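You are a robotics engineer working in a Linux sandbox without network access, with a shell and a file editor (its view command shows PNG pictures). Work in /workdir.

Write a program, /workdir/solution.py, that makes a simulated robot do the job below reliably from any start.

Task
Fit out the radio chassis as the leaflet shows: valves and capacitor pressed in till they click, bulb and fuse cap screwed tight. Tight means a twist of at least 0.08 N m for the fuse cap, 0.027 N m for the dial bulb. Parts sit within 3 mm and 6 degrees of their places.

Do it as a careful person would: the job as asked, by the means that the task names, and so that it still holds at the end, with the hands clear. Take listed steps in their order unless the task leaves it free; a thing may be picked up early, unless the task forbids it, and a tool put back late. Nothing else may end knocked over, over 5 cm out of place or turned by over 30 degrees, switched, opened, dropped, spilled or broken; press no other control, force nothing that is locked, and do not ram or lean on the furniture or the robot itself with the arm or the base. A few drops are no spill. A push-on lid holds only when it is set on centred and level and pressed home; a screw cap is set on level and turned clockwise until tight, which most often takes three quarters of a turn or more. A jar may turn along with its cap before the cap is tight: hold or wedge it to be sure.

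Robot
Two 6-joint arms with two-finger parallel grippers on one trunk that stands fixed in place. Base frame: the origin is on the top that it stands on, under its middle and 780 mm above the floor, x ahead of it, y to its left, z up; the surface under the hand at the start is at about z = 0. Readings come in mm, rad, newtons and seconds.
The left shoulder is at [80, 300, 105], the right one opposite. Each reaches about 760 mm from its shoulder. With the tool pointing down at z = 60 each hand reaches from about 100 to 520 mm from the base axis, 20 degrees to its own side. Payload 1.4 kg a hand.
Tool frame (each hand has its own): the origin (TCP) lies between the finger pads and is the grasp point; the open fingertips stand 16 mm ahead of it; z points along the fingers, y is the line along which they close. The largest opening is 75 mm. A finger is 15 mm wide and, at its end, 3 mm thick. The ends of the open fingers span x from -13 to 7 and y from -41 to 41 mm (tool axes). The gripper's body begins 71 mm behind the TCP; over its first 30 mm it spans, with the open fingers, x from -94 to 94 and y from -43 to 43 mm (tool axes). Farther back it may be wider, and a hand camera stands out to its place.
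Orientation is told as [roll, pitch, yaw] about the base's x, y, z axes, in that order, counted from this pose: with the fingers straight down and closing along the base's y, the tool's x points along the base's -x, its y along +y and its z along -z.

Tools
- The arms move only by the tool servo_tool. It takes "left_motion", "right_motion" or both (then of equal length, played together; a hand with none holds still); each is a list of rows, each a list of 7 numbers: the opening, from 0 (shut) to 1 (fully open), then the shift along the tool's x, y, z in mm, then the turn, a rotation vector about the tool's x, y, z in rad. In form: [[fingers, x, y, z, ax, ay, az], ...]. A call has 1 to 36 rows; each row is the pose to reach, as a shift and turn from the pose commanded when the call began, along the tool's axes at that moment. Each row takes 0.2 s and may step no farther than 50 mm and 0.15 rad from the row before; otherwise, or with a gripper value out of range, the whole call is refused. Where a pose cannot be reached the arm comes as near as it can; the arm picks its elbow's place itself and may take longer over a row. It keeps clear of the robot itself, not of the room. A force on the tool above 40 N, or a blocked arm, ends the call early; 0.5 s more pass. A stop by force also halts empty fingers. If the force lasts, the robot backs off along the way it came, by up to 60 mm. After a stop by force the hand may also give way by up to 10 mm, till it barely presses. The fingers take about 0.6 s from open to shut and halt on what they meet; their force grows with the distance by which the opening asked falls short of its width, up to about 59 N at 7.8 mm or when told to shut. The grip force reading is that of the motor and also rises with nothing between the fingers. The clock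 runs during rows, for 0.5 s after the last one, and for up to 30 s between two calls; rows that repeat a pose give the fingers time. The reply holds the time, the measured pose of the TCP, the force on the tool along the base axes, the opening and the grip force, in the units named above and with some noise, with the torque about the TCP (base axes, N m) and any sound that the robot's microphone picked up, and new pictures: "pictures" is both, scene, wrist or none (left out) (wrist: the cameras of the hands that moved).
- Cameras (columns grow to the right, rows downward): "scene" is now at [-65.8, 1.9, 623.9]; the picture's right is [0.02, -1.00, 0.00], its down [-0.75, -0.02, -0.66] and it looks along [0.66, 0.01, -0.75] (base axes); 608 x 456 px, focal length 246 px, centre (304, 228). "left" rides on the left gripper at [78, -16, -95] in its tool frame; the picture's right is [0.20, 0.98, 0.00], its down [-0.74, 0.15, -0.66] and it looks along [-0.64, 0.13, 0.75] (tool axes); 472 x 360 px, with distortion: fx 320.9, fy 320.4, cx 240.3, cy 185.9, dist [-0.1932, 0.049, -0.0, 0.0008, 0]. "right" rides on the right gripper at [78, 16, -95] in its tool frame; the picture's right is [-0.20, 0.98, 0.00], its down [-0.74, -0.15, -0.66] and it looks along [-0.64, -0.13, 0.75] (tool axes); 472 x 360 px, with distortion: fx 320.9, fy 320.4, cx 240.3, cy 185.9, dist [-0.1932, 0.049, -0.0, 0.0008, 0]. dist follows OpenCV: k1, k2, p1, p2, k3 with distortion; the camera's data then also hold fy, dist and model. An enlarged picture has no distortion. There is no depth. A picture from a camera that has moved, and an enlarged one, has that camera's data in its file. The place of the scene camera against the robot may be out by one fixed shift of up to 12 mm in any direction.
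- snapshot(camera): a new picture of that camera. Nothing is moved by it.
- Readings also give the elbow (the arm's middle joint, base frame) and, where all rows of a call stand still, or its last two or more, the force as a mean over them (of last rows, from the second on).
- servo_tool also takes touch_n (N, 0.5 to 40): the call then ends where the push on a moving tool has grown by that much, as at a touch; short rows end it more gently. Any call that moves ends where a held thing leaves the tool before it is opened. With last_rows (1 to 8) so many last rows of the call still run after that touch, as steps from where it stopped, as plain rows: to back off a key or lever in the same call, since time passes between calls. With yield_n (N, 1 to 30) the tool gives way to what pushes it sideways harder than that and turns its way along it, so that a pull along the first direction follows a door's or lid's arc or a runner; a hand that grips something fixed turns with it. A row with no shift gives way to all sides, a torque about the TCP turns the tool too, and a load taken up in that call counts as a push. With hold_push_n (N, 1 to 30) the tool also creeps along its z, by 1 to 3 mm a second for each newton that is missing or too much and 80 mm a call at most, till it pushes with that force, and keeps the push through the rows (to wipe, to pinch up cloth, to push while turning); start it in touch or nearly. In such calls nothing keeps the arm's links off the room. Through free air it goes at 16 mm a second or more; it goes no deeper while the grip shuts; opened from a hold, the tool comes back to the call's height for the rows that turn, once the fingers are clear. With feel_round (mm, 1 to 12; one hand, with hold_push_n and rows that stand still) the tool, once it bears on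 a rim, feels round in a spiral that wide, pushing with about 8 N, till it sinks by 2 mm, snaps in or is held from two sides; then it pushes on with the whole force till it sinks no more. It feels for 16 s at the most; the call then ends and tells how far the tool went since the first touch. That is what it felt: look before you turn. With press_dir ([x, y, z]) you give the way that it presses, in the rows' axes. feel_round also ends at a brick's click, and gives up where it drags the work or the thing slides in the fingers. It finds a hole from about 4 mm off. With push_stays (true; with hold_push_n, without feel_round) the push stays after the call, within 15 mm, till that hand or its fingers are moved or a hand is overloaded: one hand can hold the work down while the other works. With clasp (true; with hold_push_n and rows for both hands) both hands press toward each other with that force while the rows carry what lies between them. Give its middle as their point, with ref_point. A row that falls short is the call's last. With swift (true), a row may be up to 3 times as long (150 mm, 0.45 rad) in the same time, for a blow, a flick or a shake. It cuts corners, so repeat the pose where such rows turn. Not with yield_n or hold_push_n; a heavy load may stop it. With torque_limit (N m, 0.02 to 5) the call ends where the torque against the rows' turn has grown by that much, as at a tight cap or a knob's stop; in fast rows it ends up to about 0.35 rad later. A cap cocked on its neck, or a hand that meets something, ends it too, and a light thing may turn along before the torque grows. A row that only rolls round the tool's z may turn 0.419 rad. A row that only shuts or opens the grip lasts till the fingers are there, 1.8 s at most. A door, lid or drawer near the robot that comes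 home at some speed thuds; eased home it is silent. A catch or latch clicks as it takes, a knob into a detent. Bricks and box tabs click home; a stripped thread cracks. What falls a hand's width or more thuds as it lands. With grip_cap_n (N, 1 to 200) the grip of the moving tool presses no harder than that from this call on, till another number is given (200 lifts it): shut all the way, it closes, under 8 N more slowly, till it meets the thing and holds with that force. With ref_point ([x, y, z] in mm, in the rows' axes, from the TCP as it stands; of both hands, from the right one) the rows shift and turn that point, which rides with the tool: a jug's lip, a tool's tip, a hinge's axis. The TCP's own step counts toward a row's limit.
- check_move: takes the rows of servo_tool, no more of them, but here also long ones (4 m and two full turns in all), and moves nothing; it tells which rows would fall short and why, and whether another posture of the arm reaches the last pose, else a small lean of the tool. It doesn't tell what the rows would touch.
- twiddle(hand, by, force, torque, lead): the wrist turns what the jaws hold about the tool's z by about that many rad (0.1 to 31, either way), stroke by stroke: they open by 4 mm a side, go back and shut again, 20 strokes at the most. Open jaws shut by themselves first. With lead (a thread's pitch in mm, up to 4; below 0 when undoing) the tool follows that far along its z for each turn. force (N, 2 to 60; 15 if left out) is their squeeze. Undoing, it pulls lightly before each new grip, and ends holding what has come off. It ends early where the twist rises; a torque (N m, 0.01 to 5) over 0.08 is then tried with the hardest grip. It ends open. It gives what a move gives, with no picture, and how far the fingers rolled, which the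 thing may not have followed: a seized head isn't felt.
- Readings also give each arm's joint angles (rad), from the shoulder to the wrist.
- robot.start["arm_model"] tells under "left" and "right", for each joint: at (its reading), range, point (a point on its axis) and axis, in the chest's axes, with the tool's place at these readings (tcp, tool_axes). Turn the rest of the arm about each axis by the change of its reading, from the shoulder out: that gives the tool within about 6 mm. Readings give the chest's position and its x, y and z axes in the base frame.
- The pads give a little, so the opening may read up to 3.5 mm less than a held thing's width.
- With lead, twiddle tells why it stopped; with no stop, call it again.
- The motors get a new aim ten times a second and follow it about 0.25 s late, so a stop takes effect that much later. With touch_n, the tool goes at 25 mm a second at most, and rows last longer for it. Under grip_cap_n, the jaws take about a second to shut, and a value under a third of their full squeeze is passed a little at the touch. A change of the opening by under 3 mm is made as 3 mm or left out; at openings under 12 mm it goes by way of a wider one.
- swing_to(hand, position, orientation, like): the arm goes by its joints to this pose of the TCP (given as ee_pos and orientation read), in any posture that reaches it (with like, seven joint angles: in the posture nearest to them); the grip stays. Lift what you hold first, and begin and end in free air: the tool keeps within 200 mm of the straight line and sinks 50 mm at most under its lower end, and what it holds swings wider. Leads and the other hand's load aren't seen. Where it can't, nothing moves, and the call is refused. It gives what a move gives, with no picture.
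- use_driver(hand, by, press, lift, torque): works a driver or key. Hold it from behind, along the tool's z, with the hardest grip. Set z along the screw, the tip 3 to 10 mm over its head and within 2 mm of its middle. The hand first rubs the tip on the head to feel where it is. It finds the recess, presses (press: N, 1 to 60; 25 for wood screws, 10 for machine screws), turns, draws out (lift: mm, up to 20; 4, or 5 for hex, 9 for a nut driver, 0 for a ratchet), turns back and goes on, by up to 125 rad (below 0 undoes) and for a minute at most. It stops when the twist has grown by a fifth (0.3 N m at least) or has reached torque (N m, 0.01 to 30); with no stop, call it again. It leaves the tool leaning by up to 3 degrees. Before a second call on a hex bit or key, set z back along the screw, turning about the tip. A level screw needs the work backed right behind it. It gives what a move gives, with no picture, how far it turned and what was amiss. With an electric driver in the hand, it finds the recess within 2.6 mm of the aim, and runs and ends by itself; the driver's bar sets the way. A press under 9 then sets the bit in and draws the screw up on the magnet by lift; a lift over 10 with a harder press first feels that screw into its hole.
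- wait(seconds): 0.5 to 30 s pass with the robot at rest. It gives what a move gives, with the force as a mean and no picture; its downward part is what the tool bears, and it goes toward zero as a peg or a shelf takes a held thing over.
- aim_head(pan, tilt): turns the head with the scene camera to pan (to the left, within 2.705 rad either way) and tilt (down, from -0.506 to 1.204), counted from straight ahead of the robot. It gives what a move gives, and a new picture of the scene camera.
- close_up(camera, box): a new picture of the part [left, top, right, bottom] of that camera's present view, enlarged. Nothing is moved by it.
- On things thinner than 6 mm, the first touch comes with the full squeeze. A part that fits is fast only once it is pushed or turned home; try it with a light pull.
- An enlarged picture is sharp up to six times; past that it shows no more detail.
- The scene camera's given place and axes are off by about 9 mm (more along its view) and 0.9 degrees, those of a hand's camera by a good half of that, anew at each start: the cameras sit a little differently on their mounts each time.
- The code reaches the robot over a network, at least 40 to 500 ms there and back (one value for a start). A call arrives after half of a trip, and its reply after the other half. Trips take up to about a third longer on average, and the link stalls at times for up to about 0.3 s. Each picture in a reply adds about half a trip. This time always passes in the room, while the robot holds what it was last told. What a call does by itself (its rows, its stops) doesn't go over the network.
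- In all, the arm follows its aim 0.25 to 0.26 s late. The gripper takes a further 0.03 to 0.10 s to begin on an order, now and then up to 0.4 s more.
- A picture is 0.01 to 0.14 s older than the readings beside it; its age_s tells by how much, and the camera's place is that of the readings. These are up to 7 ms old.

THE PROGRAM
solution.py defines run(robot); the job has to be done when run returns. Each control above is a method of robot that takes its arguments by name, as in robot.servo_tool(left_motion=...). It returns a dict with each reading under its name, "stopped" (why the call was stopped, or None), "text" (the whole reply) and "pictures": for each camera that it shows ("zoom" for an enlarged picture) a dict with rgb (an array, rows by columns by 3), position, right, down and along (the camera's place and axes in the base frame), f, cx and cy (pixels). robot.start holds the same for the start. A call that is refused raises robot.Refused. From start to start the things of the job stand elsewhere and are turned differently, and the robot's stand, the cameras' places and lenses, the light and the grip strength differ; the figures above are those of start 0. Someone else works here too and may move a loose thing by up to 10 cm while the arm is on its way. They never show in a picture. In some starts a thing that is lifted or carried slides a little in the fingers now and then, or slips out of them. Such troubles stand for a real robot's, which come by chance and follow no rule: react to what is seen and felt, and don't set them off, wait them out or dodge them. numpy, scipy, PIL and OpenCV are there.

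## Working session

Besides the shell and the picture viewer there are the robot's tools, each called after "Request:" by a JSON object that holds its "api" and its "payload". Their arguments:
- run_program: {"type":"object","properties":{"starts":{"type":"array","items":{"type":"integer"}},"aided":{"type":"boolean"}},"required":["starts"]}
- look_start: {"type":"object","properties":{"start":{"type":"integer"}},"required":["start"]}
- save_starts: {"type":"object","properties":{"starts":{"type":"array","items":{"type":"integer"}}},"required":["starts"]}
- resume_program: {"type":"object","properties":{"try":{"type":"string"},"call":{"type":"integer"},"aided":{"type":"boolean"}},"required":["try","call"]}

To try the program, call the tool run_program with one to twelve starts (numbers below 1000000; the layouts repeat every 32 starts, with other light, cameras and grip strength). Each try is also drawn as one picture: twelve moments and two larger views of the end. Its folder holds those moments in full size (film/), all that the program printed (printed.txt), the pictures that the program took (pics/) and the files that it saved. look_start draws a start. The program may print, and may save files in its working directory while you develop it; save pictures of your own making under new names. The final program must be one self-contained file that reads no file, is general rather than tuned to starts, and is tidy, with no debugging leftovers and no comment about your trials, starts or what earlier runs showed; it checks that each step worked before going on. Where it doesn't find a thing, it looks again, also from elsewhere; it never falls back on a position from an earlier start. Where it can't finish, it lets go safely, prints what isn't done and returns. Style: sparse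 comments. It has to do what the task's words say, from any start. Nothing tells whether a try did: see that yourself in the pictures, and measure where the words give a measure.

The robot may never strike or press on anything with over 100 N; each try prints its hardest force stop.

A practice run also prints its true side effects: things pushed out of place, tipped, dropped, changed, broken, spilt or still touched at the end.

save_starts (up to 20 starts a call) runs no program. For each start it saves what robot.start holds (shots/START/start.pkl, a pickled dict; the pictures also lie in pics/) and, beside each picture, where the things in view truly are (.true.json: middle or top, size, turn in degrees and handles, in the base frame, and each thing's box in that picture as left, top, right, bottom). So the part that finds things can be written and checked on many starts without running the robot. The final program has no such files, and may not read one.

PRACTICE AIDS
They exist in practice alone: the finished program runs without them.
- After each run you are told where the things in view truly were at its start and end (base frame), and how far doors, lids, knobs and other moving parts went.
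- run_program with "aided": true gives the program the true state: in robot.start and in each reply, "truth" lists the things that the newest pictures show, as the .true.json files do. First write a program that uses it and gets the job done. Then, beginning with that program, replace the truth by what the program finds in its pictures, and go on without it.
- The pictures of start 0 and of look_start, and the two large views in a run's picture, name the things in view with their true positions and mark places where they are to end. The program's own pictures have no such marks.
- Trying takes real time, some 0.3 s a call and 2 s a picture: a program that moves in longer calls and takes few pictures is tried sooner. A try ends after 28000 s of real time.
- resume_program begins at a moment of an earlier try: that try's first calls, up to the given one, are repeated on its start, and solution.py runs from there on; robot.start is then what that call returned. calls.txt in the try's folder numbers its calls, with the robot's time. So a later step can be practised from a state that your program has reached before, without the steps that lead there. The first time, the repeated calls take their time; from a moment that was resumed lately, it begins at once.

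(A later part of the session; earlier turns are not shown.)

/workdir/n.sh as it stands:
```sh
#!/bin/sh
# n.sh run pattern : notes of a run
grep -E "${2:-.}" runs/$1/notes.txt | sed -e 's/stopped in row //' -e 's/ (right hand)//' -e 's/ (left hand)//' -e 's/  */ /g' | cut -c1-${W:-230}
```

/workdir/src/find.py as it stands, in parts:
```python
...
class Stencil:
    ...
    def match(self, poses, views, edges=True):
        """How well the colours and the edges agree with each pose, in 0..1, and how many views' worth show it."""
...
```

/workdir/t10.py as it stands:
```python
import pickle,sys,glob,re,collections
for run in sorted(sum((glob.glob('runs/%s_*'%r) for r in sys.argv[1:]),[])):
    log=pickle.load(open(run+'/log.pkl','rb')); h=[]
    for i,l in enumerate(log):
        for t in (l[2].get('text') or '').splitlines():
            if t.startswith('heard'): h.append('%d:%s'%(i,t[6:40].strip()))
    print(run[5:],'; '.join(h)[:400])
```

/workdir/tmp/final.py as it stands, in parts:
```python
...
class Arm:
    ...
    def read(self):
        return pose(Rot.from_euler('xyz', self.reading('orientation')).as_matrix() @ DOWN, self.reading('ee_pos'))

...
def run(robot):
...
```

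Request:
{"api": "run_program", "payload": {"starts": [96,101,98,77,102,103,104,78], "aided": true}}

```text
start 96: the program ran to its end; ended at 2144 s after 1190 calls; force stops 0; side effects: none; picture: runs/025_start96/film.png
truly, at the start (base frame, mm): radio chassis middle [384.0, 20.0, 59.0], turned -90.0 degrees; screening can middle [390.0, 235.0, 44.0], turned -90.0 degrees; screening can middle [236.0, 249.0, 16.0], turned -88.0 degrees; screening can middle [359.0, -183.0, 44.0], turned -180.0 degrees; copper coil middle [283.0, -234.0, 37.0], turned -113.0 degrees; fuse cartridge middle [276.0, -110.0, 27.0], turned -15.0 degrees; small valve middle [259.0, 99.0, 11.0], turned 172.0 degrees; small valve middle [469.0, 380.0, 20.0], turned -137.0 degrees; small valve middle [496.0, 314.0, 20.0], turned 17.0 degrees; large valve middle [465.0, 235.0, 55.0], turned -90.0 degrees; red valve middle [465.0, -195.0, 49.0], turned -90.0 degrees; blue capacitor middle [397.0, -426.0, 15.0], turned 45.0 degrees; fuse cap middle [375.0, -305.0, 24.0], turned 109.0 degrees; dial bulb middle [416.0, -210.0, 17.0], turned 121.0 degrees; rechargeable battery middle [300.0, -440.0, 25.0], turned -71.0 degrees; number wheel middle [505.0, -470.0, 52.0], turned to 0.0 degrees (shut 0.0, open 270.0)
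truly, at the end (base frame, mm): radio chassis middle [384.0, 20.0, 59.0], turned -90.0 degrees; screening can middle [351.0, 144.0, 92.0], turned -117.0 degrees; screening can middle [351.0, -79.0, 92.0], turned -44.0 degrees; screening can middle [351.0, 32.0, 92.0], turned -163.0 degrees; silver coil middle [351.0, 89.0, 85.0], turned 91.0 degrees; copper coil middle [351.0, -23.0, 85.0], turned -1.0 degrees; small valve middle [351.0, 145.0, 88.0], turned 67.0 degrees; small valve middle [351.0, 33.0, 88.0], turned -104.0 degrees; large valve middle [431.0, 63.0, 103.0], turned -105.0 degrees; red valve middle [431.0, -57.0, 97.0], turned -86.0 degrees; blue capacitor middle [431.0, 2.0, 91.0], turned 22.0 degrees; fuse cap middle [436.0, -115.0, 84.0], turned 135.0 degrees; dial bulb middle [383.0, -125.0, 74.0], turned 98.0 degrees; rechargeable battery middle [300.0, -440.0, 25.0], turned -71.0 degrees; battery middle [240.0, -440.0, 25.0], turned -48.0 degrees; rechargeable battery middle [300.0, -485.0, 25.0], turned -180.0 degrees
truly, parts that move: number wheel turns from 0 (shut) to 270 (open) degrees: 0 at the start, 0 to 0 on the way, 0 at the end; coin counter switch slides from 0 (shut) to 25 (open) mm: 0 at the start, 0 to 0 on the way, 0 at the end
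Setback with the capacitor: the capacitor cannot be made out in the fingers
Setback with the capacitor: the capacitor cannot be made out in the fingers

start 101: the program ran to its end; ended at 1961 s after 1009 calls; force stops 0; side effects: none; picture: runs/025_start101/film.png
truly, at the start (base frame, mm): radio chassis middle [384.0, 20.0, 59.0], turned -90.0 degrees; screening can middle [390.0, 235.0, 44.0], turned -90.0 degrees; screening can middle [393.0, 428.0, 35.0], turned -179.0 degrees; screening can middle [390.0, -195.0, 44.0], turned -90.0 degrees; silver coil middle [220.0, 364.0, 28.0], turned 94.0 degrees; copper coil middle [427.0, -266.0, 37.0], turned -159.0 degrees; fuse cartridge middle [257.0, -165.0, 6.0], turned -89.0 degrees; small valve middle [229.0, 61.0, 11.0], turned -159.0 degrees; small valve middle [444.0, 351.0, 20.0], turned 103.0 degrees; small valve middle [278.0, 267.0, 20.0], turned 1.0 degrees; large valve middle [465.0, 235.0, 55.0], turned -90.0 degrees; red valve middle [465.0, -195.0, 49.0], turned -90.0 degrees; blue capacitor middle [339.0, -215.0, 24.0], turned 116.0 degrees; fuse cap middle [295.0, -326.0, 24.0], turned 35.0 degrees; dial bulb middle [529.0, -241.0, 8.0], turned -99.0 degrees; rechargeable battery middle [300.0, -440.0, 25.0], turned -71.0 degrees
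truly, at the end (base frame, mm): radio chassis middle [383.0, 20.0, 59.0], turned -90.0 degrees; screening can middle [350.0, 34.0, 92.0], turned -123.0 degrees; screening can middle [350.0, 146.0, 92.0], turned 131.0 degrees; screening can middle [349.0, -79.0, 92.0], turned -81.0 degrees; silver coil middle [350.0, 89.0, 85.0], turned -90.0 degrees; copper coil middle [349.0, -23.0, 85.0], turned -90.0 degrees; small valve middle [350.0, 33.0, 88.0], turned 6.0 degrees; large valve middle [430.0, 63.0, 103.0], turned -110.0 degrees; red valve middle [430.0, -57.0, 97.0], turned -96.0 degrees; blue capacitor middle [430.0, 2.0, 91.0], turned 58.0 degrees; fuse cap middle [434.0, -115.0, 84.0], turned 66.0 degrees; dial bulb middle [381.0, -125.0, 74.0], turned -169.0 degrees; rechargeable battery middle [300.0, -440.0, 25.0], turned -71.0 degrees; battery middle [240.0, -440.0, 25.0], turned -48.0 degrees; rechargeable battery middle [300.0, -485.0, 25.0], turned -180.0 degrees; battery middle [240.0, -485.0, 25.0], turned 161.0 degrees
truly, parts that move: number wheel turns from 0 (shut) to 270 (open) degrees: 0 at the start, 0 to 0 on the way, 0 at the end; coin counter switch slides from 0 (shut) to 25 (open) mm: 0 at the start, 0 to 0 on the way, 0 at the end; embosser lever turns from 0 (shut) to 35 (open) degrees: -0 at the start, -0 to -0 on the way, -0 at the end
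Setback with the screening can: a part has popped out of its socket

start 98: the program ran to its end; ended at 1424 s after 860 calls; force stops 0; side effects: none; picture: runs/025_start98/film.png
truly, at the start (base frame, mm): radio chassis middle [384.0, -80.0, 59.0], turned -90.0 degrees; screening can middle [390.0, 135.0, 44.0], turned -90.0 degrees; screening can middle [455.0, 330.0, 17.0], turned -1.0 degrees; screening can middle [362.0, -298.0, 44.0], turned -42.0 degrees; silver coil middle [402.0, 236.0, 37.0], turned -13.0 degrees; copper coil middle [528.0, -440.0, 28.0], turned 177.0 degrees; fuse cartridge middle [315.0, -295.0, 27.0], turned -90.0 degrees; small valve middle [220.0, 62.0, 11.0], turned -20.0 degrees; small valve middle [327.0, 328.0, 11.0], turned -172.0 degrees; small valve middle [368.0, 332.0, 11.0], turned 76.0 degrees; large valve middle [465.0, 135.0, 55.0], turned -90.0 degrees; red valve middle [452.0, -291.0, 25.0], turned -39.0 degrees; blue capacitor middle [477.0, -430.0, 24.0], turned 148.0 degrees; fuse cap middle [351.0, -453.0, 24.0], turned 106.0 degrees; radio board middle [390.0, -80.0, 9.0], turned -90.0 degrees; radio leaflet middle [605.0, -80.0, 133.0], turned -90.0 degrees
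truly, at the end (base frame, mm): radio chassis middle [385.0, -80.0, 59.0], turned -90.0 degrees; screening can middle [350.0, 45.0, 92.0], turned -121.0 degrees; screening can middle [351.0, -180.0, 92.0], turned 97.0 degrees; screening can middle [352.0, -68.0, 92.0], turned -5.0 degrees; silver coil middle [351.0, -12.0, 85.0], turned -90.0 degrees; copper coil middle [352.0, -124.0, 85.0], turned -90.0 degrees; small valve middle [351.0, -179.0, 88.0], turned 123.0 degrees; small valve middle [351.0, -67.0, 88.0], turned 47.0 degrees; large valve middle [431.0, -37.0, 103.0], turned -121.0 degrees; red valve middle [431.0, -157.0, 97.0], turned -79.0 degrees; blue capacitor middle [431.0, -98.0, 91.0], turned -19.0 degrees; fuse cap middle [436.0, -215.0, 84.0], turned 151.0 degrees; dial bulb middle [383.0, -225.0, 74.0], turned 170.0 degrees; rechargeable battery middle [300.0, -540.0, 25.0], turned -71.0 degrees; battery middle [240.0, -540.0, 25.0], turned -48.0 degrees; rechargeable battery middle [300.0, -585.0, 25.0], turned -180.0 degrees
truly, parts that move: number wheel turns from 0 (shut) to 270 (open) degrees: 0 at the start, 0 to 0 on the way, 0 at the end; coin counter switch slides from 0 (shut) to 25 (open) mm: 0 at the start, 0 to 0 on the way, 0 at the end

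start 77: the program ran to its end; ended at 1688 s after 954 calls; force stops 0; side effects: none; picture: runs/025_start77/film.png
truly, at the start (base frame, mm): radio chassis middle [384.0, 70.0, 59.0], turned -90.0 degrees; screening can middle [390.0, 271.0, 44.0], turned 106.0 degrees; screening can middle [379.0, 366.0, 44.0], turned 179.0 degrees; screening can middle [390.0, -145.0, 44.0], turned -90.0 degrees; silver coil middle [557.0, 388.0, 13.0], turned 97.0 degrees; copper coil middle [221.0, -154.0, 13.0], turned 54.0 degrees; fuse cartridge middle [322.0, -124.0, 27.0], turned -39.0 degrees; small valve middle [258.0, 182.0, 16.0], turned 151.0 degrees; small valve middle [249.0, 339.0, 15.0], turned 142.0 degrees; large valve middle [465.0, 285.0, 55.0], turned -90.0 degrees; red valve middle [465.0, -145.0, 49.0], turned -90.0 degrees; blue capacitor middle [427.0, -319.0, 21.0], turned -126.0 degrees; fuse cap middle [333.0, -334.0, 15.0], turned -166.0 degrees; dial bulb middle [274.0, -231.0, 17.0], turned -79.0 degrees; rechargeable battery middle [300.0, -390.0, 25.0], turned -71.0 degrees; number wheel middle [505.0, -420.0, 52.0], turned to 0.0 degrees (shut 0.0, open 270.0)
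truly, at the end (base frame, mm): radio chassis middle [384.0, 70.0, 59.0], turned -90.0 degrees; screening can middle [351.0, -29.0, 92.0], turned 98.0 degrees; screening can middle [351.0, 195.0, 92.0], turned 157.0 degrees; screening can middle [351.0, 83.0, 92.0], turned -70.0 degrees; silver coil middle [351.0, 139.0, 85.0], turned -90.0 degrees; copper coil middle [351.0, 27.0, 85.0], turned 90.0 degrees; large valve middle [430.0, 113.0, 103.0], turned -117.0 degrees; red valve middle [430.0, -7.0, 97.0], turned -90.0 degrees; blue capacitor middle [430.0, 52.0, 91.0], turned 3.0 degrees; fuse cap middle [435.0, -65.0, 84.0], turned -109.0 degrees; dial bulb middle [382.0, -75.0, 74.0], turned -176.0 degrees; rechargeable battery middle [300.0, -390.0, 25.0], turned -71.0 degrees; battery middle [240.0, -390.0, 25.0], turned -48.0 degrees; rechargeable battery middle [300.0, -435.0, 25.0], turned -180.0 degrees; battery middle [240.0, -435.0, 25.0], turned 161.0 degrees; battery middle [300.0, -480.0, 25.0], turned -157.0 degrees
truly, parts that move: number wheel turns from 0 (shut) to 270 (open) degrees: 0 at the start, 0 to 0 on the way, 0 at the end; coin counter switch slides from 0 (shut) to 25 (open) mm: 0 at the start, 0 to 0 on the way, 0 at the end; embosser lever turns from 0 (shut) to 35 (open) degrees: -0 at the start, -0 to -0 on the way, -0 at the end
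Setback with the capacitor: the capacitor is not where it was

start 102: the program ran to its end; ended at 1659 s after 910 calls; force stops 0; side effects: none; picture: runs/025_start102/film.png
truly, at the start (base frame, mm): radio chassis middle [384.0, 20.0, 59.0], turned -90.0 degrees; screening can middle [390.0, 235.0, 44.0], turned -90.0 degrees; screening can middle [439.0, 392.0, 44.0], turned 41.0 degrees; screening can middle [390.0, -195.0, 44.0], turned -90.0 degrees; silver coil middle [390.0, 441.0, 13.0], turned -20.0 degrees; copper coil middle [486.0, -282.0, 37.0], turned 143.0 degrees; fuse cartridge middle [315.0, -195.0, 27.0], turned -90.0 degrees; small valve middle [258.0, 174.0, 16.0], turned 142.0 degrees; small valve middle [352.0, 432.0, 11.0], turned -158.0 degrees; small valve middle [228.0, 388.0, 11.0], turned 65.0 degrees; large valve middle [465.0, 235.0, 55.0], turned -90.0 degrees; red valve middle [447.0, -178.0, 24.0], turned 105.0 degrees; blue capacitor middle [490.0, -230.0, 24.0], turned 104.0 degrees; fuse cap middle [356.0, -350.0, 24.0], turned 42.0 degrees; dial bulb middle [468.0, -346.0, 17.0], turned 111.0 degrees; rechargeable battery middle [300.0, -440.0, 25.0], turned -71.0 degrees
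truly, at the end (base frame, mm): radio chassis middle [383.0, 19.0, 59.0], turned -90.0 degrees; screening can middle [350.0, 32.0, 92.0], turned -130.0 degrees; screening can middle [351.0, 145.0, 92.0], turned -3.0 degrees; screening can middle [349.0, -79.0, 92.0], turned -58.0 degrees; silver coil middle [350.0, 88.0, 85.0], turned 0.0 degrees; copper coil middle [350.0, -23.0, 85.0], turned -90.0 degrees; small valve middle [350.0, -79.0, 88.0], turned -179.0 degrees; large valve middle [430.0, 62.0, 103.0], turned -113.0 degrees; red valve middle [430.0, -58.0, 97.0], turned -42.0 degrees; blue capacitor middle [430.0, 1.0, 91.0], turned -48.0 degrees; fuse cap middle [434.0, -116.0, 84.0], turned 88.0 degrees; dial bulb middle [381.0, -125.0, 74.0], turned 136.0 degrees; rechargeable battery middle [300.0, -440.0, 25.0], turned -71.0 degrees; battery middle [240.0, -440.0, 25.0], turned -48.0 degrees; rechargeable battery middle [300.0, -485.0, 25.0], turned -180.0 degrees; battery middle [240.0, -485.0, 25.0], turned 161.0 degrees
truly, parts that move: number wheel turns from 0 (shut) to 270 (open) degrees: 0 at the start, 0 to 0 on the way, 0 at the end; coin counter switch slides from 0 (shut) to 25 (open) mm: 0 at the start, 0 to 0 on the way, 0 at the end

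start 103: the program ran to its end; ended at 1864 s after 894 calls; force stops 0; side effects: none; picture: runs/025_start103/film.png
truly, at the start (base frame, mm): radio chassis middle [384.0, 20.0, 59.0], turned -90.0 degrees; screening can middle [374.0, 237.0, 44.0], turned 145.0 degrees; screening can middle [350.0, -195.0, 44.0], turned 105.0 degrees; silver coil middle [548.0, 345.0, 13.0], turned -134.0 degrees; copper coil middle [462.0, -386.0, 28.0], turned 78.0 degrees; fuse cartridge middle [292.0, -178.0, 27.0], turned -6.0 degrees; small valve middle [246.0, 136.0, 11.0], turned -159.0 degrees; small valve middle [327.0, 420.0, 11.0], turned 72.0 degrees; small valve middle [487.0, 452.0, 11.0], turned 72.0 degrees; large valve middle [465.0, 235.0, 55.0], turned -90.0 degrees; red valve middle [412.0, -194.0, 24.0], turned 160.0 degrees; blue capacitor middle [499.0, -303.0, 24.0], turned 108.0 degrees; fuse cap middle [353.0, -325.0, 24.0], turned 3.0 degrees; dial bulb middle [262.0, -382.0, 8.0], turned -113.0 degrees; rechargeable battery middle [300.0, -440.0, 25.0], turned -71.0 degrees; number wheel middle [505.0, -470.0, 52.0], turned to 0.0 degrees (shut 0.0, open 270.0)
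truly, at the end (base frame, mm): radio chassis middle [383.0, 20.0, 59.0], turned -90.0 degrees; screening can middle [350.0, 145.0, 92.0], turned 121.0 degrees; screening can middle [350.0, 34.0, 92.0], turned -7.0 degrees; screening can middle [350.0, -78.0, 92.0], turned 108.0 degrees; silver coil middle [350.0, 89.0, 85.0], turned -90.0 degrees; copper coil middle [350.0, -22.0, 85.0], turned 180.0 degrees; small valve middle [350.0, 33.0, 88.0], turned 92.0 degrees; small valve middle [351.0, 145.0, 88.0], turned 112.0 degrees; large valve middle [430.0, 63.0, 103.0], turned -118.0 degrees; red valve middle [429.0, -57.0, 97.0], turned -164.0 degrees; blue capacitor middle [430.0, 2.0, 91.0], turned 70.0 degrees; fuse cap middle [434.0, -115.0, 84.0], turned 35.0 degrees; dial bulb middle [381.0, -125.0, 74.0], turned 167.0 degrees; rechargeable battery middle [300.0, -440.0, 25.0], turned -71.0 degrees; battery middle [240.0, -440.0, 25.0], turned -48.0 degrees; rechargeable battery middle [300.0, -485.0, 25.0], turned -180.0 degrees
truly, parts that move: number wheel turns from 0 (shut) to 270 (open) degrees: 0 at the start, 0 to 0 on the way, 0 at the end; coin counter switch slides from 0 (shut) to 25 (open) mm: 0 at the start, 0 to 0 on the way, 0 at the end
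Setback with the capacitor: the right arm was stopped: stopped in row 5 (right hand): the held thing left the tool; the commanded pose is now the measured one

start 104: the program ran to its end; ended at 1554 s after 885 calls; force stops 0; side effects: none; picture: runs/025_start104/film.png
truly, at the start (base frame, mm): radio chassis middle [384.0, 20.0, 59.0], turned -90.0 degrees; screening can middle [390.0, 235.0, 44.0], turned -90.0 degrees; screening can middle [254.0, 266.0, 35.0], turned -127.0 degrees; screening can middle [360.0, -191.0, 44.0], turned 92.0 degrees; silver coil middle [357.0, 426.0, 28.0], turned -115.0 degrees; copper coil middle [485.0, -313.0, 37.0], turned -175.0 degrees; fuse cartridge middle [291.0, -196.0, 27.0], turned -75.0 degrees; small valve middle [258.0, 118.0, 15.0], turned 155.0 degrees; small valve middle [238.0, 365.0, 11.0], turned -160.0 degrees; small valve middle [311.0, 390.0, 19.0], turned 4.0 degrees; large valve middle [465.0, 235.0, 55.0], turned -90.0 degrees; red valve middle [465.0, -195.0, 49.0], turned -90.0 degrees; blue capacitor middle [449.0, -392.0, 15.0], turned -36.0 degrees; fuse cap middle [290.0, -330.0, 24.0], turned -78.0 degrees; rechargeable battery middle [300.0, -440.0, 25.0], turned -71.0 degrees; number wheel middle [505.0, -470.0, 52.0], turned to 0.0 degrees (shut 0.0, open 270.0)
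truly, at the end (base frame, mm): radio chassis middle [384.0, 20.0, 59.0], turned -90.0 degrees; screening can middle [351.0, 145.0, 92.0], turned -103.0 degrees; screening can middle [351.0, 34.0, 92.0], turned -179.0 degrees; screening can middle [351.0, -79.0, 92.0], turned 107.0 degrees; silver coil middle [350.0, 89.0, 85.0], turned 90.0 degrees; copper coil middle [351.0, -23.0, 85.0], turned -90.0 degrees; small valve middle [351.0, 145.0, 88.0], turned 87.0 degrees; large valve middle [430.0, 63.0, 103.0], turned -106.0 degrees; red valve middle [430.0, -57.0, 97.0], turned -92.0 degrees; blue capacitor middle [430.0, 2.0, 91.0], turned -144.0 degrees; fuse cap middle [435.0, -115.0, 84.0], turned -35.0 degrees; dial bulb middle [382.0, -125.0, 74.0], turned 130.0 degrees; rechargeable battery middle [300.0, -440.0, 25.0], turned -71.0 degrees; battery middle [240.0, -440.0, 25.0], turned -48.0 degrees; rechargeable battery middle [300.0, -485.0, 25.0], turned -180.0 degrees; battery middle [240.0, -485.0, 25.0], turned 161.0 degrees
truly, parts that move: number wheel turns from 0 (shut) to 270 (open) degrees: 0 at the start, 0 to 0 on the way, 0 at the end; coin counter switch slides from 0 (shut) to 25 (open) mm: 0 at the start, 0 to 0 on the way, 0 at the end
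Setback with the capacitor: the left arm was stopped: stopped in row 5 (left hand): the held thing left the tool; the commanded pose is now the measured one

start 78: the program ran to its end; ended at 1441 s after 862 calls; force stops 0; side effects: none; picture: runs/025_start78/film.png
truly, at the start (base frame, mm): radio chassis middle [384.0, -80.0, 59.0], turned -90.0 degrees; screening can middle [390.0, 135.0, 44.0], turned -90.0 degrees; screening can middle [252.0, 178.0, 35.0], turned -22.0 degrees; screening can middle [390.0, -295.0, 44.0], turned -90.0 degrees; silver coil middle [551.0, 287.0, 13.0], turned -78.0 degrees; copper coil middle [504.0, -383.0, 37.0], turned -5.0 degrees; fuse cartridge middle [315.0, -295.0, 27.0], turned -90.0 degrees; small valve middle [258.0, 39.0, 16.0], turned -148.0 degrees; small valve middle [318.0, 373.0, 11.0], turned 93.0 degrees; small valve middle [319.0, 182.0, 20.0], turned 116.0 degrees; large valve middle [465.0, 135.0, 55.0], turned -90.0 degrees; red valve middle [465.0, -295.0, 49.0], turned -90.0 degrees; fuse cap middle [387.0, -434.0, 24.0], turned 150.0 degrees; dial bulb middle [236.0, -383.0, 8.0], turned -172.0 degrees; radio board middle [390.0, -80.0, 9.0], turned -90.0 degrees; radio leaflet middle [605.0, -80.0, 133.0], turned -90.0 degrees
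truly, at the end (base frame, mm): radio chassis middle [384.0, -80.0, 59.0], turned -90.0 degrees; screening can middle [350.0, -178.0, 92.0], turned -119.0 degrees; screening can middle [350.0, 45.0, 92.0], turned -37.0 degrees; screening can middle [350.0, -66.0, 92.0], turned -54.0 degrees; silver coil middle [350.0, -11.0, 85.0], turned 0.0 degrees; copper coil middle [350.0, -123.0, 85.0], turned 90.0 degrees; small valve middle [350.0, -67.0, 88.0], turned 135.0 degrees; large valve middle [430.0, -37.0, 103.0], turned -114.0 degrees; red valve middle [430.0, -157.0, 97.0], turned -78.0 degrees; blue capacitor middle [430.0, -98.0, 91.0], turned -52.0 degrees; fuse cap middle [435.0, -215.0, 84.0], turned -168.0 degrees; dial bulb middle [382.0, -225.0, 74.0], turned 157.0 degrees; rechargeable battery middle [300.0, -540.0, 25.0], turned -71.0 degrees; battery middle [240.0, -540.0, 25.0], turned -48.0 degrees; rechargeable battery middle [300.0, -585.0, 25.0], turned -180.0 degrees; battery middle [240.0, -585.0, 25.0], turned 161.0 degrees
truly, parts that move: number wheel turns from 0 (shut) to 270 (open) degrees: 0 at the start, 0 to 0 on the way, 0 at the end; coin counter switch slides from 0 (shut) to 25 (open) mm: 0 at the start, 0 to 0 on the way, 0 at the end
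```

```bash
cd /workdir; ./py t10.py 025; for r in 025_start103 025_start104 024_start99; do echo == $r; W=190 ./n.sh $r '.' | grep -B9 -A1 'left the tool' | grep -v sight; done; grep -l "left the tool\|has left the fingers" runs/*/notes.txt | while read f; do echo $f $(grep -B12 "left the tool\|has left the fingers" $f | grep " move " | tail -1); done
```

```text
025_start101 399:snap; 467:snap; 501:snap; 549:snap; 599:snap; 665:snap
025_start102 383:snap; 434:snap; 502:snap; 570:snap; 635:snap; 718:snap
025_start103 362:snap; 482:snap; 531:snap; 581:snap; 632:snap; 688:snap
025_start104 380:snap; 494:snap; 528:snap; 578:snap; 645:snap; 710:snap
025_start77 361:snap; 484:snap; 518:snap; 571:snap; 637:snap; 703:snap
025_start78 356:snap; 404:snap; 438:snap; 505:snap; 572:snap; 636:snap
025_start96 414:snap; 612:snap; 658:snap; 720:snap; 807:snap; 888:snap
025_start98 370:snap; 419:snap; 486:snap; 538:snap; 604:snap; 673:snap
== 025_start103
362 press 24 | F [-3.8, 2.4, 23.7] M [-0.05, 0.03, 0.0] o 37.8 g 58 heard: snap
367 EXAMINE 0.64 390 [ 0.47 0.03 -0.97] [ 0. -0.01] true [-0.9 -1.2 0. ] -118.0 0
367 DONE large valve large valve
371 inspect large valve large valve 0.73 390 [0.13 0.41 0.41] 0.01
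371 move capacitor right level 2 cost 7.7 tilt 110 for capacitor
373 flip -69.02
373 confirm capacitor 0.85 203 moved [1.23 1.58 0.37] 1.08
375 at [-0.88 2.24 0.18] | F [-0.6, -0.4, 1.7] M [0.02, 0.08, 0.04] o 40.6 g 0 
377 TROUBLE the right arm was stopped: 5: the held thing left the tool; the commanded pose is now the measured one
418 survey 14 capacitor 0.10 [ 155. -411. 15.] [ 1. 0.2 -0. ]; screening can 0.06 [-195. 377. 36.] [ 0. -0. 1.]; small valve 0.06 [-144. 117. 11.] [ 0.3 -0.9 -0. ]; copper coil 0.05 [ 74. -4
== 025_start104
391 confirm capacitor 0.88 202 moved [ 2.94 -1.04 0.42] 0.72
393 at [-0.72 0.68 -0.58] | F [-1.5, -0.3, 0.4] M [0.0, 0.03, 0.03] o 41.0 g 0 
396 hold 0.89 174 slid [ 0.21 -0.22 -0.82] 0.71 | F [0.4, -0.9, -2.7] M [-0.01, -0.07, 0.01] o 28.8 g 55 
399 hold 0.89 176 slid [1.3 0.23 3.1 ] 3.17 | F [-1.7, -4.3, -0.7] M [-0.02, -0.01, 0.0] o 28.8 g 55 
402 down [0.15 0.92 2.3 ] [ 0. 1. -0.] | F [0.1, -1.3, 1.3] M [-0.04, 0.01, 0.04] o 28.8 g 55 
404 move capacitor left level 1 cost 4.3 tilt -48 for capacitor
407 flip -57.89
407 confirm capacitor 0.85 250 moved [-1.21 0.06 2.87] 0.59
409 at [0.21 0.4 0.43] | F [-1.0, 4.6, 2.0] M [-0.06, -0.03, -0.09] o 40.7 g 0 
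411 TROUBLE the left arm was stopped: 5: the held thing left the tool; the commanded pose is now the measured one
452 survey 14 capacitor 0.13 [-234. -68. 16.] [-0. 1. -0.]; red valve 0.09 [ 76. -215. 49.] [-0. -0. 1.]; copper coil 0.07 [ 96. -333. 37.] [-0. 0. 1.]; screening can 0.03 [ -30. -211. 44.] 
== 024_start99
386 at [-0.59 -0.39 -0.22] | F [1.1, -2.5, 2.2] M [-0.07, 0.08, 0.03] o 40.9 g 0 
389 hold 0.87 133 slid [-0.54 0.27 1.17] 0.37 | F [-0.3, 0.2, -3.1] M [0.06, -0.05, 0.0] o 28.7 g 54 
392 hold 0.85 133 slid [-0.3 -0.11 0.31] 0.09 | F [-0.4, -0.2, 1.4] M [0.02, 0.0, 0.05] o 28.7 g 53 
395 down [-0.3 0.77 2.35] [ 0.01 -0.01 1. ] | F [-0.7, 0.7, 1.6] M [-0.11, 0.06, 0.07] o 28.7 g 53 
397 move capacitor left level 0 cost 0.8 tilt 30 for capacitor
401 flip -59.53
401 confirm capacitor 0.9 245 moved [-1.46 0.72 0.98] 0.52
403 at [-0.55 -1.38 0.68] | F [-2.1, 7.1, -0.3] M [0.02, 0.04, -0.02] o 41.2 g 0 
406 hold 0.92 190 slid [ 0.01 0. -0.31] 0.37 | F [-0.1, 2.7, -3.5] M [-0.09, -0.02, 0.0] o 28.7 g 53 
407 TROUBLE the left arm was stopped: 6: the held thing left the tool; the commanded pose is now the measured one
449 survey 14 silver coil 0.07 [ 15. 338. 38.] [ 0. -0. 1.]; copper coil 0.05 [ 33. -308. 37.] [0. 0. 1.]; screening can 0.03 [-172. 393. 36.] [ 0. -0. 1.]; screening can 0.02 [ -0. 215. 44.
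runs/019_start42/notes.txt 498 move fuse cap right level 0 cost 0.5 tilt 20 for fuse
runs/019_start43/notes.txt 470 move capacitor left level 1 cost 4.4 tilt -48 for capacitor
runs/024_start99/notes.txt 397 move capacitor left level 0 cost 0.8 tilt 30 for capacitor
runs/025_start103/notes.txt 371 move capacitor right level 2 cost 7.7 tilt 110 for capacitor
runs/025_start104/notes.txt 404 move capacitor left level 1 cost 4.3 tilt -48 for capacitor
```

```bash
cd /workdir; W=170 ./n.sh 025_start96 '.' | sed -n '/move capacitor/,/DONE capacitor/p' | grep -v 'sight' | head -80; W=170 ./n.sh 025_start101 'TEST|TROUBLE|NOT HOME|press' | tail -32
```

```text
423 move capacitor right level 1 cost 4.9 tilt -48 for capacitor
425 flip -62.9
425 confirm capacitor 0.89 248 moved [ 2.47 -1.78 1.36] 0.63
427 at [0.21 0.73 1.21] | F [-1.5, 1.2, 2.7] M [0.03, 0.03, -0.04] o 41.0 g 0 
430 hold 0.86 136 slid [-0.81 -0.14 2.27] 0.42 | F [-0.4, 1.1, -3.1] M [-0.03, -0.03, -0.08] o 29.0 g 59 
433 hold 0.89 134 slid [-0.18 -0.19 0.28] 0.08 | F [0.6, -0.4, 1.7] M [-0.06, -0.01, 0.03] o 29.0 g 59 
436 down [-1.62 0.91 2.04] [ 0.01 -0.01 1. ] | F [0.8, -0.2, 3.4] M [-0.13, -0.08, 0.04] o 29.0 g 59 
438 move capacitor left level 0 cost 0.6 tilt 20 for capacitor
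441 flip -47.36
441 confirm capacitor 0.84 254 moved [-1.03 -1.35 2.48] 0.64
443 at [ 0.21 0.27 -0.46] | F [-0.2, 0.8, 0.8] M [0.05, -0.03, 0.08] o 40.8 g 0 
446 hold 0.9 194 slid [ 0.49 -0.22 -0.67] 0.5 | F [-0.4, 1.2, -3.7] M [-0.05, -0.04, -0.03] o 28.8 g 59 
448 hold 0.84 195 slid [ 0.15 -0.06 -0.19] 0.03 | F [-6.2, 5.3, -4.2] M [-0.01, -0.1, 0.04] o 28.8 g 60 
450 hold 0.82 196 slid [-0.05 0.04 0.04] 0.06 | F [-6.2, 5.3, -4.2] M [-0.01, -0.1, 0.04] o 28.8 g 60 
450 FOOT [ 0.63 -2.02 36.33] [-0.01 0.01] true [ 0.1 -2.8 35.5] 4.0 1
453 hold 0.83 197 slid [ 0.01 -0.05 -0. ] 0.06 | F [6.6, -5.1, 2.3] M [0.03, 0.02, 0.05] o 28.8 g 59 
453 FOOT [-3.3 0.89 14. ] [ 0.01 -0.01] true [-2.9 -0.8 13.5] 4.0 1
459 hold 0.87 143 slid [-0.25 0.21 0.16] 0.22 | F [1.3, -1.8, 3.4] M [0.06, 0.01, 0.01] o 28.8 g 59 
459 FOOT [0.28 0.53 1.15] [-0.01 0.01] true [-0.9 0.2 0.5] 4.0 0
460 sink 4 [0.14 0.22 0.41] | F [-7.3, 5.4, 0.7] M [0.01, 0.05, 0.02] o 28.8 g 59 
462 hold 0.87 144 slid [-0.21 -0.03 0.12] 0.17 | F [-7.3, 5.4, 0.7] M [0.01, 0.05, 0.02] o 28.8 g 59 
462 FOOT [0.23 0.03 1.16] [-0.01 0.02] true [-0.9 0.2 0.5] 4.0 1
467 EXAMINE 0.86 211 [-0.29 0.18 0.26] [ 0.01 -0. ] true [-0.9 0.2 0.5] 5.0 0
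467 TEST not home capacitor
467 move capacitor left level 0 cost 1.2 tilt 30 for capacitor
469 flip -20.63
469 confirm capacitor 0.88 113 moved [0.42 0.06 1.21] 0.27
471 at [-0.25 0.04 -0.51] | F [-0.3, 1.0, 1.0] M [-0.01, 0.02, -0.03] o 41.8 g 0 
473 sink 4 [-1.02 -0.73 0.26] | F [-4.9, 3.9, 3.6] M [-0.01, 0.02, 0.03] o 29.0 g 59 
475 hold 0.0 0 slid [ 0. -0. 0.] 0.0 | F [-4.9, 3.9, 3.6] M [-0.01, 0.02, 0.03] o 29.0 g 59 
475 hold 0.0 0 slid [ 0. -0. 0.] 0.0 | F [-4.9, 3.9, 3.6] M [-0.01, 0.02, 0.03] o 29.0 g 59 
475 TROUBLE the capacitor cannot be made out in the fingers
517 survey 14 copper coil 0.11 [-107. -254. 37.] [0. 0. 1.]; screening can 0.08 [ -31. -203. 44.] [0. 0. 1.]; red valve 0.07 [-239. 66. 40.] [ 0. -0. 1.]; screening can 0
519 NOT HOME
519 move capacitor left level 0 cost 1.3 tilt 30 for capacitor
521 flip -17.39
521 confirm capacitor 0.9 99 moved [-2.94 -2.76 -0.35] 0.22
523 at [-0.28 -0.21 -1.49] | F [2.5, -1.2, 1.5] M [-0.02, 0.03, -0.02] o 41.0 g 0 
526 hold 0.88 146 slid [ 0.94 -0.09 -1.04] 0.36 | F [-6.0, 3.5, -3.9] M [-0.06, -0.01, -0.03] o 28.8 g 59 
528 hold 0.9 146 slid [-0. 0.14 -0.06] 0.11 | F [-3.3, 1.2, -1.8] M [-0.07, 0.07, 0.03] o 28.8 g 59 
530 hold 0.88 146 slid [-0.31 0.05 0.13] 0.28 | F [-3.3, 1.2, -1.8] M [-0.07, 0.07, 0.03] o 28.8 g 59 
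530 FOOT [ 1.41 0.79 35.34] [0. 0.01] true [ 0.1 1.2 35.5] 7.0 0
533 hold 0.9 76 slid [ 0.32 -0.17 -0.17] 0.34 | F [3.6, -2.0, 1.5] M [0.0, 0.05, -0.03] o 28.8 g 59 
533 FOOT [-0.13 2.47 15.64] [ 0.02 -0.01] true [-0.9 1.2 16.5] 7.0 1
539 hold 0.17 4 slid [ 0.05 -0.03 0.07] 0.04 | F [-3.8, 3.1, 2.3] M [0.04, 0.03, -0.03] o 28.8 g 59 
539 hold 0.17 4 slid [ 0.05 -0.03 0.07] 0.04 | F [-3.8, 3.1, 2.3] M [0.04, 0.03, -0.03] o 28.8 g 59 
539 TROUBLE the capacitor cannot be made out in the fingers
542 hold 0.88 184 slid [ 0.45 -0.1 -0.46] 0.15 | F [-0.2, -2.4, -0.1] M [-0.06, 0.04, 0.02] o 28.8 g 59 
545 down [-0.29 0.02 3.07] [ 0. -0. 1.] | F [0.5, -1.4, 4.1] M [0.07, 0.05, 0.0] o 28.8 g 59 
586 survey 14 copper coil 0.10 [-107. -254. 35.] [ 0. -0. 1.]; red valve 0.07 [-239. 67. 41.] [0. 0. 1.]; screening can 0.05 [ -31. -203. 44.] [0. 0. 1.]; screening can 0
588 move capacitor left level 0 cost 0.7 tilt 20 for capacitor
590 flip -43.1
590 confirm capacitor 0.84 254 moved [0.16 0.38 1.17] 0.31
592 at [ 0.06 -0.41 -0.21] | F [0.3, -0.2, 1.3] M [0.03, -0.01, 0.05] o 40.8 g 0 
595 hold 0.89 197 slid [ 0.33 -0.17 -0.53] 0.35 | F [-0.2, 0.2, -2.2] M [-0.02, -0.03, -0.02] o 28.8 g 59 
597 hold 0.84 198 slid [ 0.25 -0.1 -0.35] 0.04 | F [8.2, -5.0, 2.6] M [0.01, 0.07, 0.04] o 28.8 g 59 
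599 hold 0.82 198 slid [ 0.03 0.05 -0.05] 0.08 | F [8.2, -5.0, 2.6] M [0.01, 0.07, 0.04] o 28.8 g 59 
599 FOOT [ 0.27 0.86 34.94] [-0. 0.] true [ 0.1 -0.8 34.5] 22.0 0
602 hold 0.82 198 slid [-0.12 -0.14 0.04] 0.17 | F [8.9, -6.1, 3.3] M [0.06, 0.06, 0.01] o 28.8 g 59 
602 FOOT [-0.7 0.76 14.97] [ 0.01 -0. ] true [-0.9 0.2 14.5] 22.0 1
608 hold 0.85 153 slid [-0.72 0.14 0.4 ] 0.49 | F [-6.3, 4.9, 0.1] M [0.04, -0.01, 0.02] o 28.8 g 59 
608 FOOT [ 0.13 -0.44 1.12] [-0.02 0.01] true [-0.9 -0.8 0.5] 22.0 1
609 sink 4 [-0.13 -0.79 0.7 ] | F [-6.2, 4.4, 3.7] M [0.06, 0.04, 0.03] o 28.8 g 59 
611 hold 0.85 153 slid [-0.3 -0.01 0.2 ] 0.18 | F [-6.2, 4.4, 3.7] M [0.06, 0.04, 0.03] o 28.8 g 59 
611 FOOT [ 0.18 -0.86 0.98] [-0.02 0.02] true [-0.9 -0.8 0.5] 22.0 1
612 press 18 | F [2.0, 0.7, 19.1] M [0.22, 0.59, -0.05] o 29.0 g 59 heard: snap
617 EXAMINE 0.84 215 [-0.17 0.26 -0.96] [ 0. -0.] true [-0.9 0.2 -0.5] 22.0 0
617 DONE capacitor capacitor
398 press 18 | F [-0.6, 0.7, 19.1] M [0.25, 0.26, 0.04] o 37.4 g 53 
399 press 24 | F [-7.0, 4.1, 21.7] M [0.03, -0.1, 0.0] o 37.4 g 54 heard: snap
467 press 18 | F [1.7, -2.4, 18.4] M [-0.56, 0.69, 0.02] o 29.0 g 53 heard: snap
500 press 18 | F [-2.2, -1.3, 20.9] M [-0.25, 0.36, 0.03] o 30.7 g 53 
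501 press 24 | F [-3.1, -2.0, 23.6] M [-0.53, 0.25, -0.02] o 30.7 g 53 heard: snap
549 press 18 | F [-1.0, 0.0, 19.5] M [0.52, 0.34, 0.0] o 19.7 g 53 heard: snap
598 press 18 | F [-2.8, -2.6, 17.4] M [-0.3, 0.17, -0.03] o 19.9 g 53 
599 press 24 | F [-4.8, -3.5, 23.8] M [-0.64, 0.21, -0.05] o 19.9 g 53 heard: snap
664 press 18 | F [-3.9, 5.0, 16.1] M [0.27, 0.07, 0.02] o 19.7 g 53 
665 press 24 | F [-2.1, 2.9, 24.2] M [0.48, 0.24, -0.04] o 19.7 g 53 heard: snap
678 TEST look large valve True
682 TEST look capacitor True
686 TEST look red valve True
690 TEST look small valve True
694 TEST look small valve True
698 TEST look small valve True
756 TROUBLE a part has popped out of its socket
815 press 18 | F [-1.4, 1.1, 19.3] M [0.3, 0.32, 0.01] o 19.9 g 53 
816 press 24 | F [-2.9, 2.6, 23.3] M [0.33, 0.28, 0.05] o 19.9 g 53 
817 press 30 | F [-3.0, 3.9, 29.4] M [0.4, 0.29, 0.01] o 19.9 g 54 
981 TEST look large valve True
985 TEST look capacitor True
989 TEST look red valve True
993 TEST look screening can True
997 TEST look screening can True
1001 TEST look screening can True
1005 TEST look copper coil True
1009 TEST look silver coil True
```

```bash
cd /workdir; cat > t22.py <<'EOF'
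import re,glob,collections,numpy as np
d=collections.defaultdict(list);e=collections.defaultdict(list)
for f in sorted(glob.glob('/workdir/runs/02[2345]_*/notes.txt')):
    L=open(f).read().split('\n'); kind=None; run=f.split('/')[3]
    for i,l in enumerate(L):
        m=re.match(r'\d+ move (.*) (left|right) level',l)
        if m: kind=m.group(1)
        if ' FOOT ' in l:
            m=re.match(r'(\d+) hold (\S+) (\d+)',L[i-1])
            if m: d[kind].append((int(m.group(3)),float(m.group(2)),run[2:]+':'+m.group(1)))
        m=re.match(r'(\d+) EXAMINE (\S+) (\d+)',l)
        if m: e[kind].append((int(m.group(3)),float(m.group(2)),run[2:]+':'+m.group(1)))
for name,t in (('hold',d),('examine',e)):
  for k in sorted(t): v=sorted(t[k]); print(name,k,len(v),'median',np.median([x[0] for x in v]),[x[0] for x in v[:6]],v[0][2],'scores',sorted(x[1] for x in v)[:5])
EOF
./py t22.py; grep -h "hidden" runs/02[2345]*/notes.txt | cut -d' ' -f2- | sort | uniq -c; grep -h " confirm " runs/02[2345]*/notes.txt | sed -E 's/^[0-9]+ confirm ([a-z ]+) ([0-9.]+) ([0-9]+).*/\2 \3 \1/' | sort -n | head -24 | tr '\n' ';'
```

```text
hold bulb 95 median 48.0 [31, 33, 33, 33, 33, 33] 5_start101:142 scores [0.74, 0.78, 0.78, 0.79, 0.8]
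hold capacitor 134 median 172.5 [14, 14, 19, 21, 76, 81] 2_start35:437 scores [0.59, 0.61, 0.79, 0.79, 0.79]
hold copper coil 120 median 48.0 [31, 31, 31, 32, 32, 32] 3_start72:809 scores [0.73, 0.76, 0.77, 0.79, 0.8]
hold fuse 98 median 69.0 [32, 34, 39, 44, 49, 50] 2_start46:220 scores [0.65, 0.65, 0.68, 0.69, 0.7]
hold fuse cap 120 median 76.0 [71, 71, 71, 71, 71, 72] 3_start72:267 scores [0.73, 0.74, 0.76, 0.76, 0.77]
hold large valve 122 median 391.0 [373, 373, 373, 373, 373, 373] 5_start101:394 scores [0.6, 0.6, 0.61, 0.62, 0.62]
hold red valve 117 median 134.0 [127, 127, 128, 128, 128, 129] 3_start72:470 scores [0.76, 0.77, 0.77, 0.78, 0.78]
hold screening can 426 median 254.0 [202, 202, 202, 202, 202, 202] 3_start76:786 scores [0.61, 0.63, 0.65, 0.65, 0.66]
hold silver coil 106 median 55.5 [31, 31, 31, 32, 32, 32] 3_start69:830 scores [0.67, 0.71, 0.72, 0.73, 0.73]
hold small valve 367 median 225.0 [192, 192, 194, 194, 195, 195] 3_start71:570 scores [0.58, 0.58, 0.6, 0.63, 0.64]
examine bulb 62 median 62.0 [44, 45, 45, 46, 46, 46] 5_start103:198 scores [0.77, 0.79, 0.79, 0.81, 0.81]
examine capacitor 30 median 204.5 [108, 111, 201, 202, 202, 202] 2_start35:446 scores [0.8, 0.8, 0.81, 0.82, 0.84]
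examine copper coil 29 median 88.0 [81, 83, 83, 83, 83, 85] 3_start69:802 scores [0.77, 0.82, 0.83, 0.84, 0.84]
examine fuse 33 median 59.0 [59, 59, 59, 59, 59, 59] 4_start77:308 scores [0.71, 0.72, 0.73, 0.74, 0.74]
examine fuse cap 61 median 120.0 [120, 120, 120, 120, 120, 120] 5_start102:282 scores [0.78, 0.79, 0.79, 0.79, 0.8]
examine large valve 37 median 392.0 [384, 385, 385, 385, 385, 386] 3_start75:400 scores [0.6, 0.61, 0.62, 0.63, 0.63]
examine red valve 30 median 145.0 [142, 143, 144, 144, 144, 145] 5_start77:523 scores [0.72, 0.78, 0.8, 0.8, 0.82]
examine screening can 89 median 312.0 [292, 307, 307, 307, 307, 307] 3_start76:791 scores [0.61, 0.62, 0.63, 0.63, 0.63]
examine silver coil 35 median 90.0 [82, 84, 85, 86, 87, 87] 5_start78:858 scores [0.68, 0.71, 0.72, 0.72, 0.75]
examine small valve 97 median 233.0 [157, 206, 224, 226, 226, 231] 5_start101:685 scores [0.62, 0.65, 0.65, 0.65, 0.67]
      2 hidden bulb
      2 hidden large valve
0.02 60 bulb;0.03 60 bulb;0.25 245 capacitor;0.26 164 capacitor;0.34 112 small valve;0.38 179 capacitor;0.54 262 small valve;0.54 262 small valve;0.6 233 small valve;0.61 152 silver coil;0.61 152 silver coil;0.61 278 small valve;0.62 234 screening can;0.62 236 small valve;0.62 358 large valve;0.63 194 small valve;0.63 260 small valve;0.63 377 large valve;0.63 420 large valve;0.63 434 large valve;0.63 75 bulb;0.64 136 silver coil;0.64 223 small valve;0.64 254 screening can;
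```

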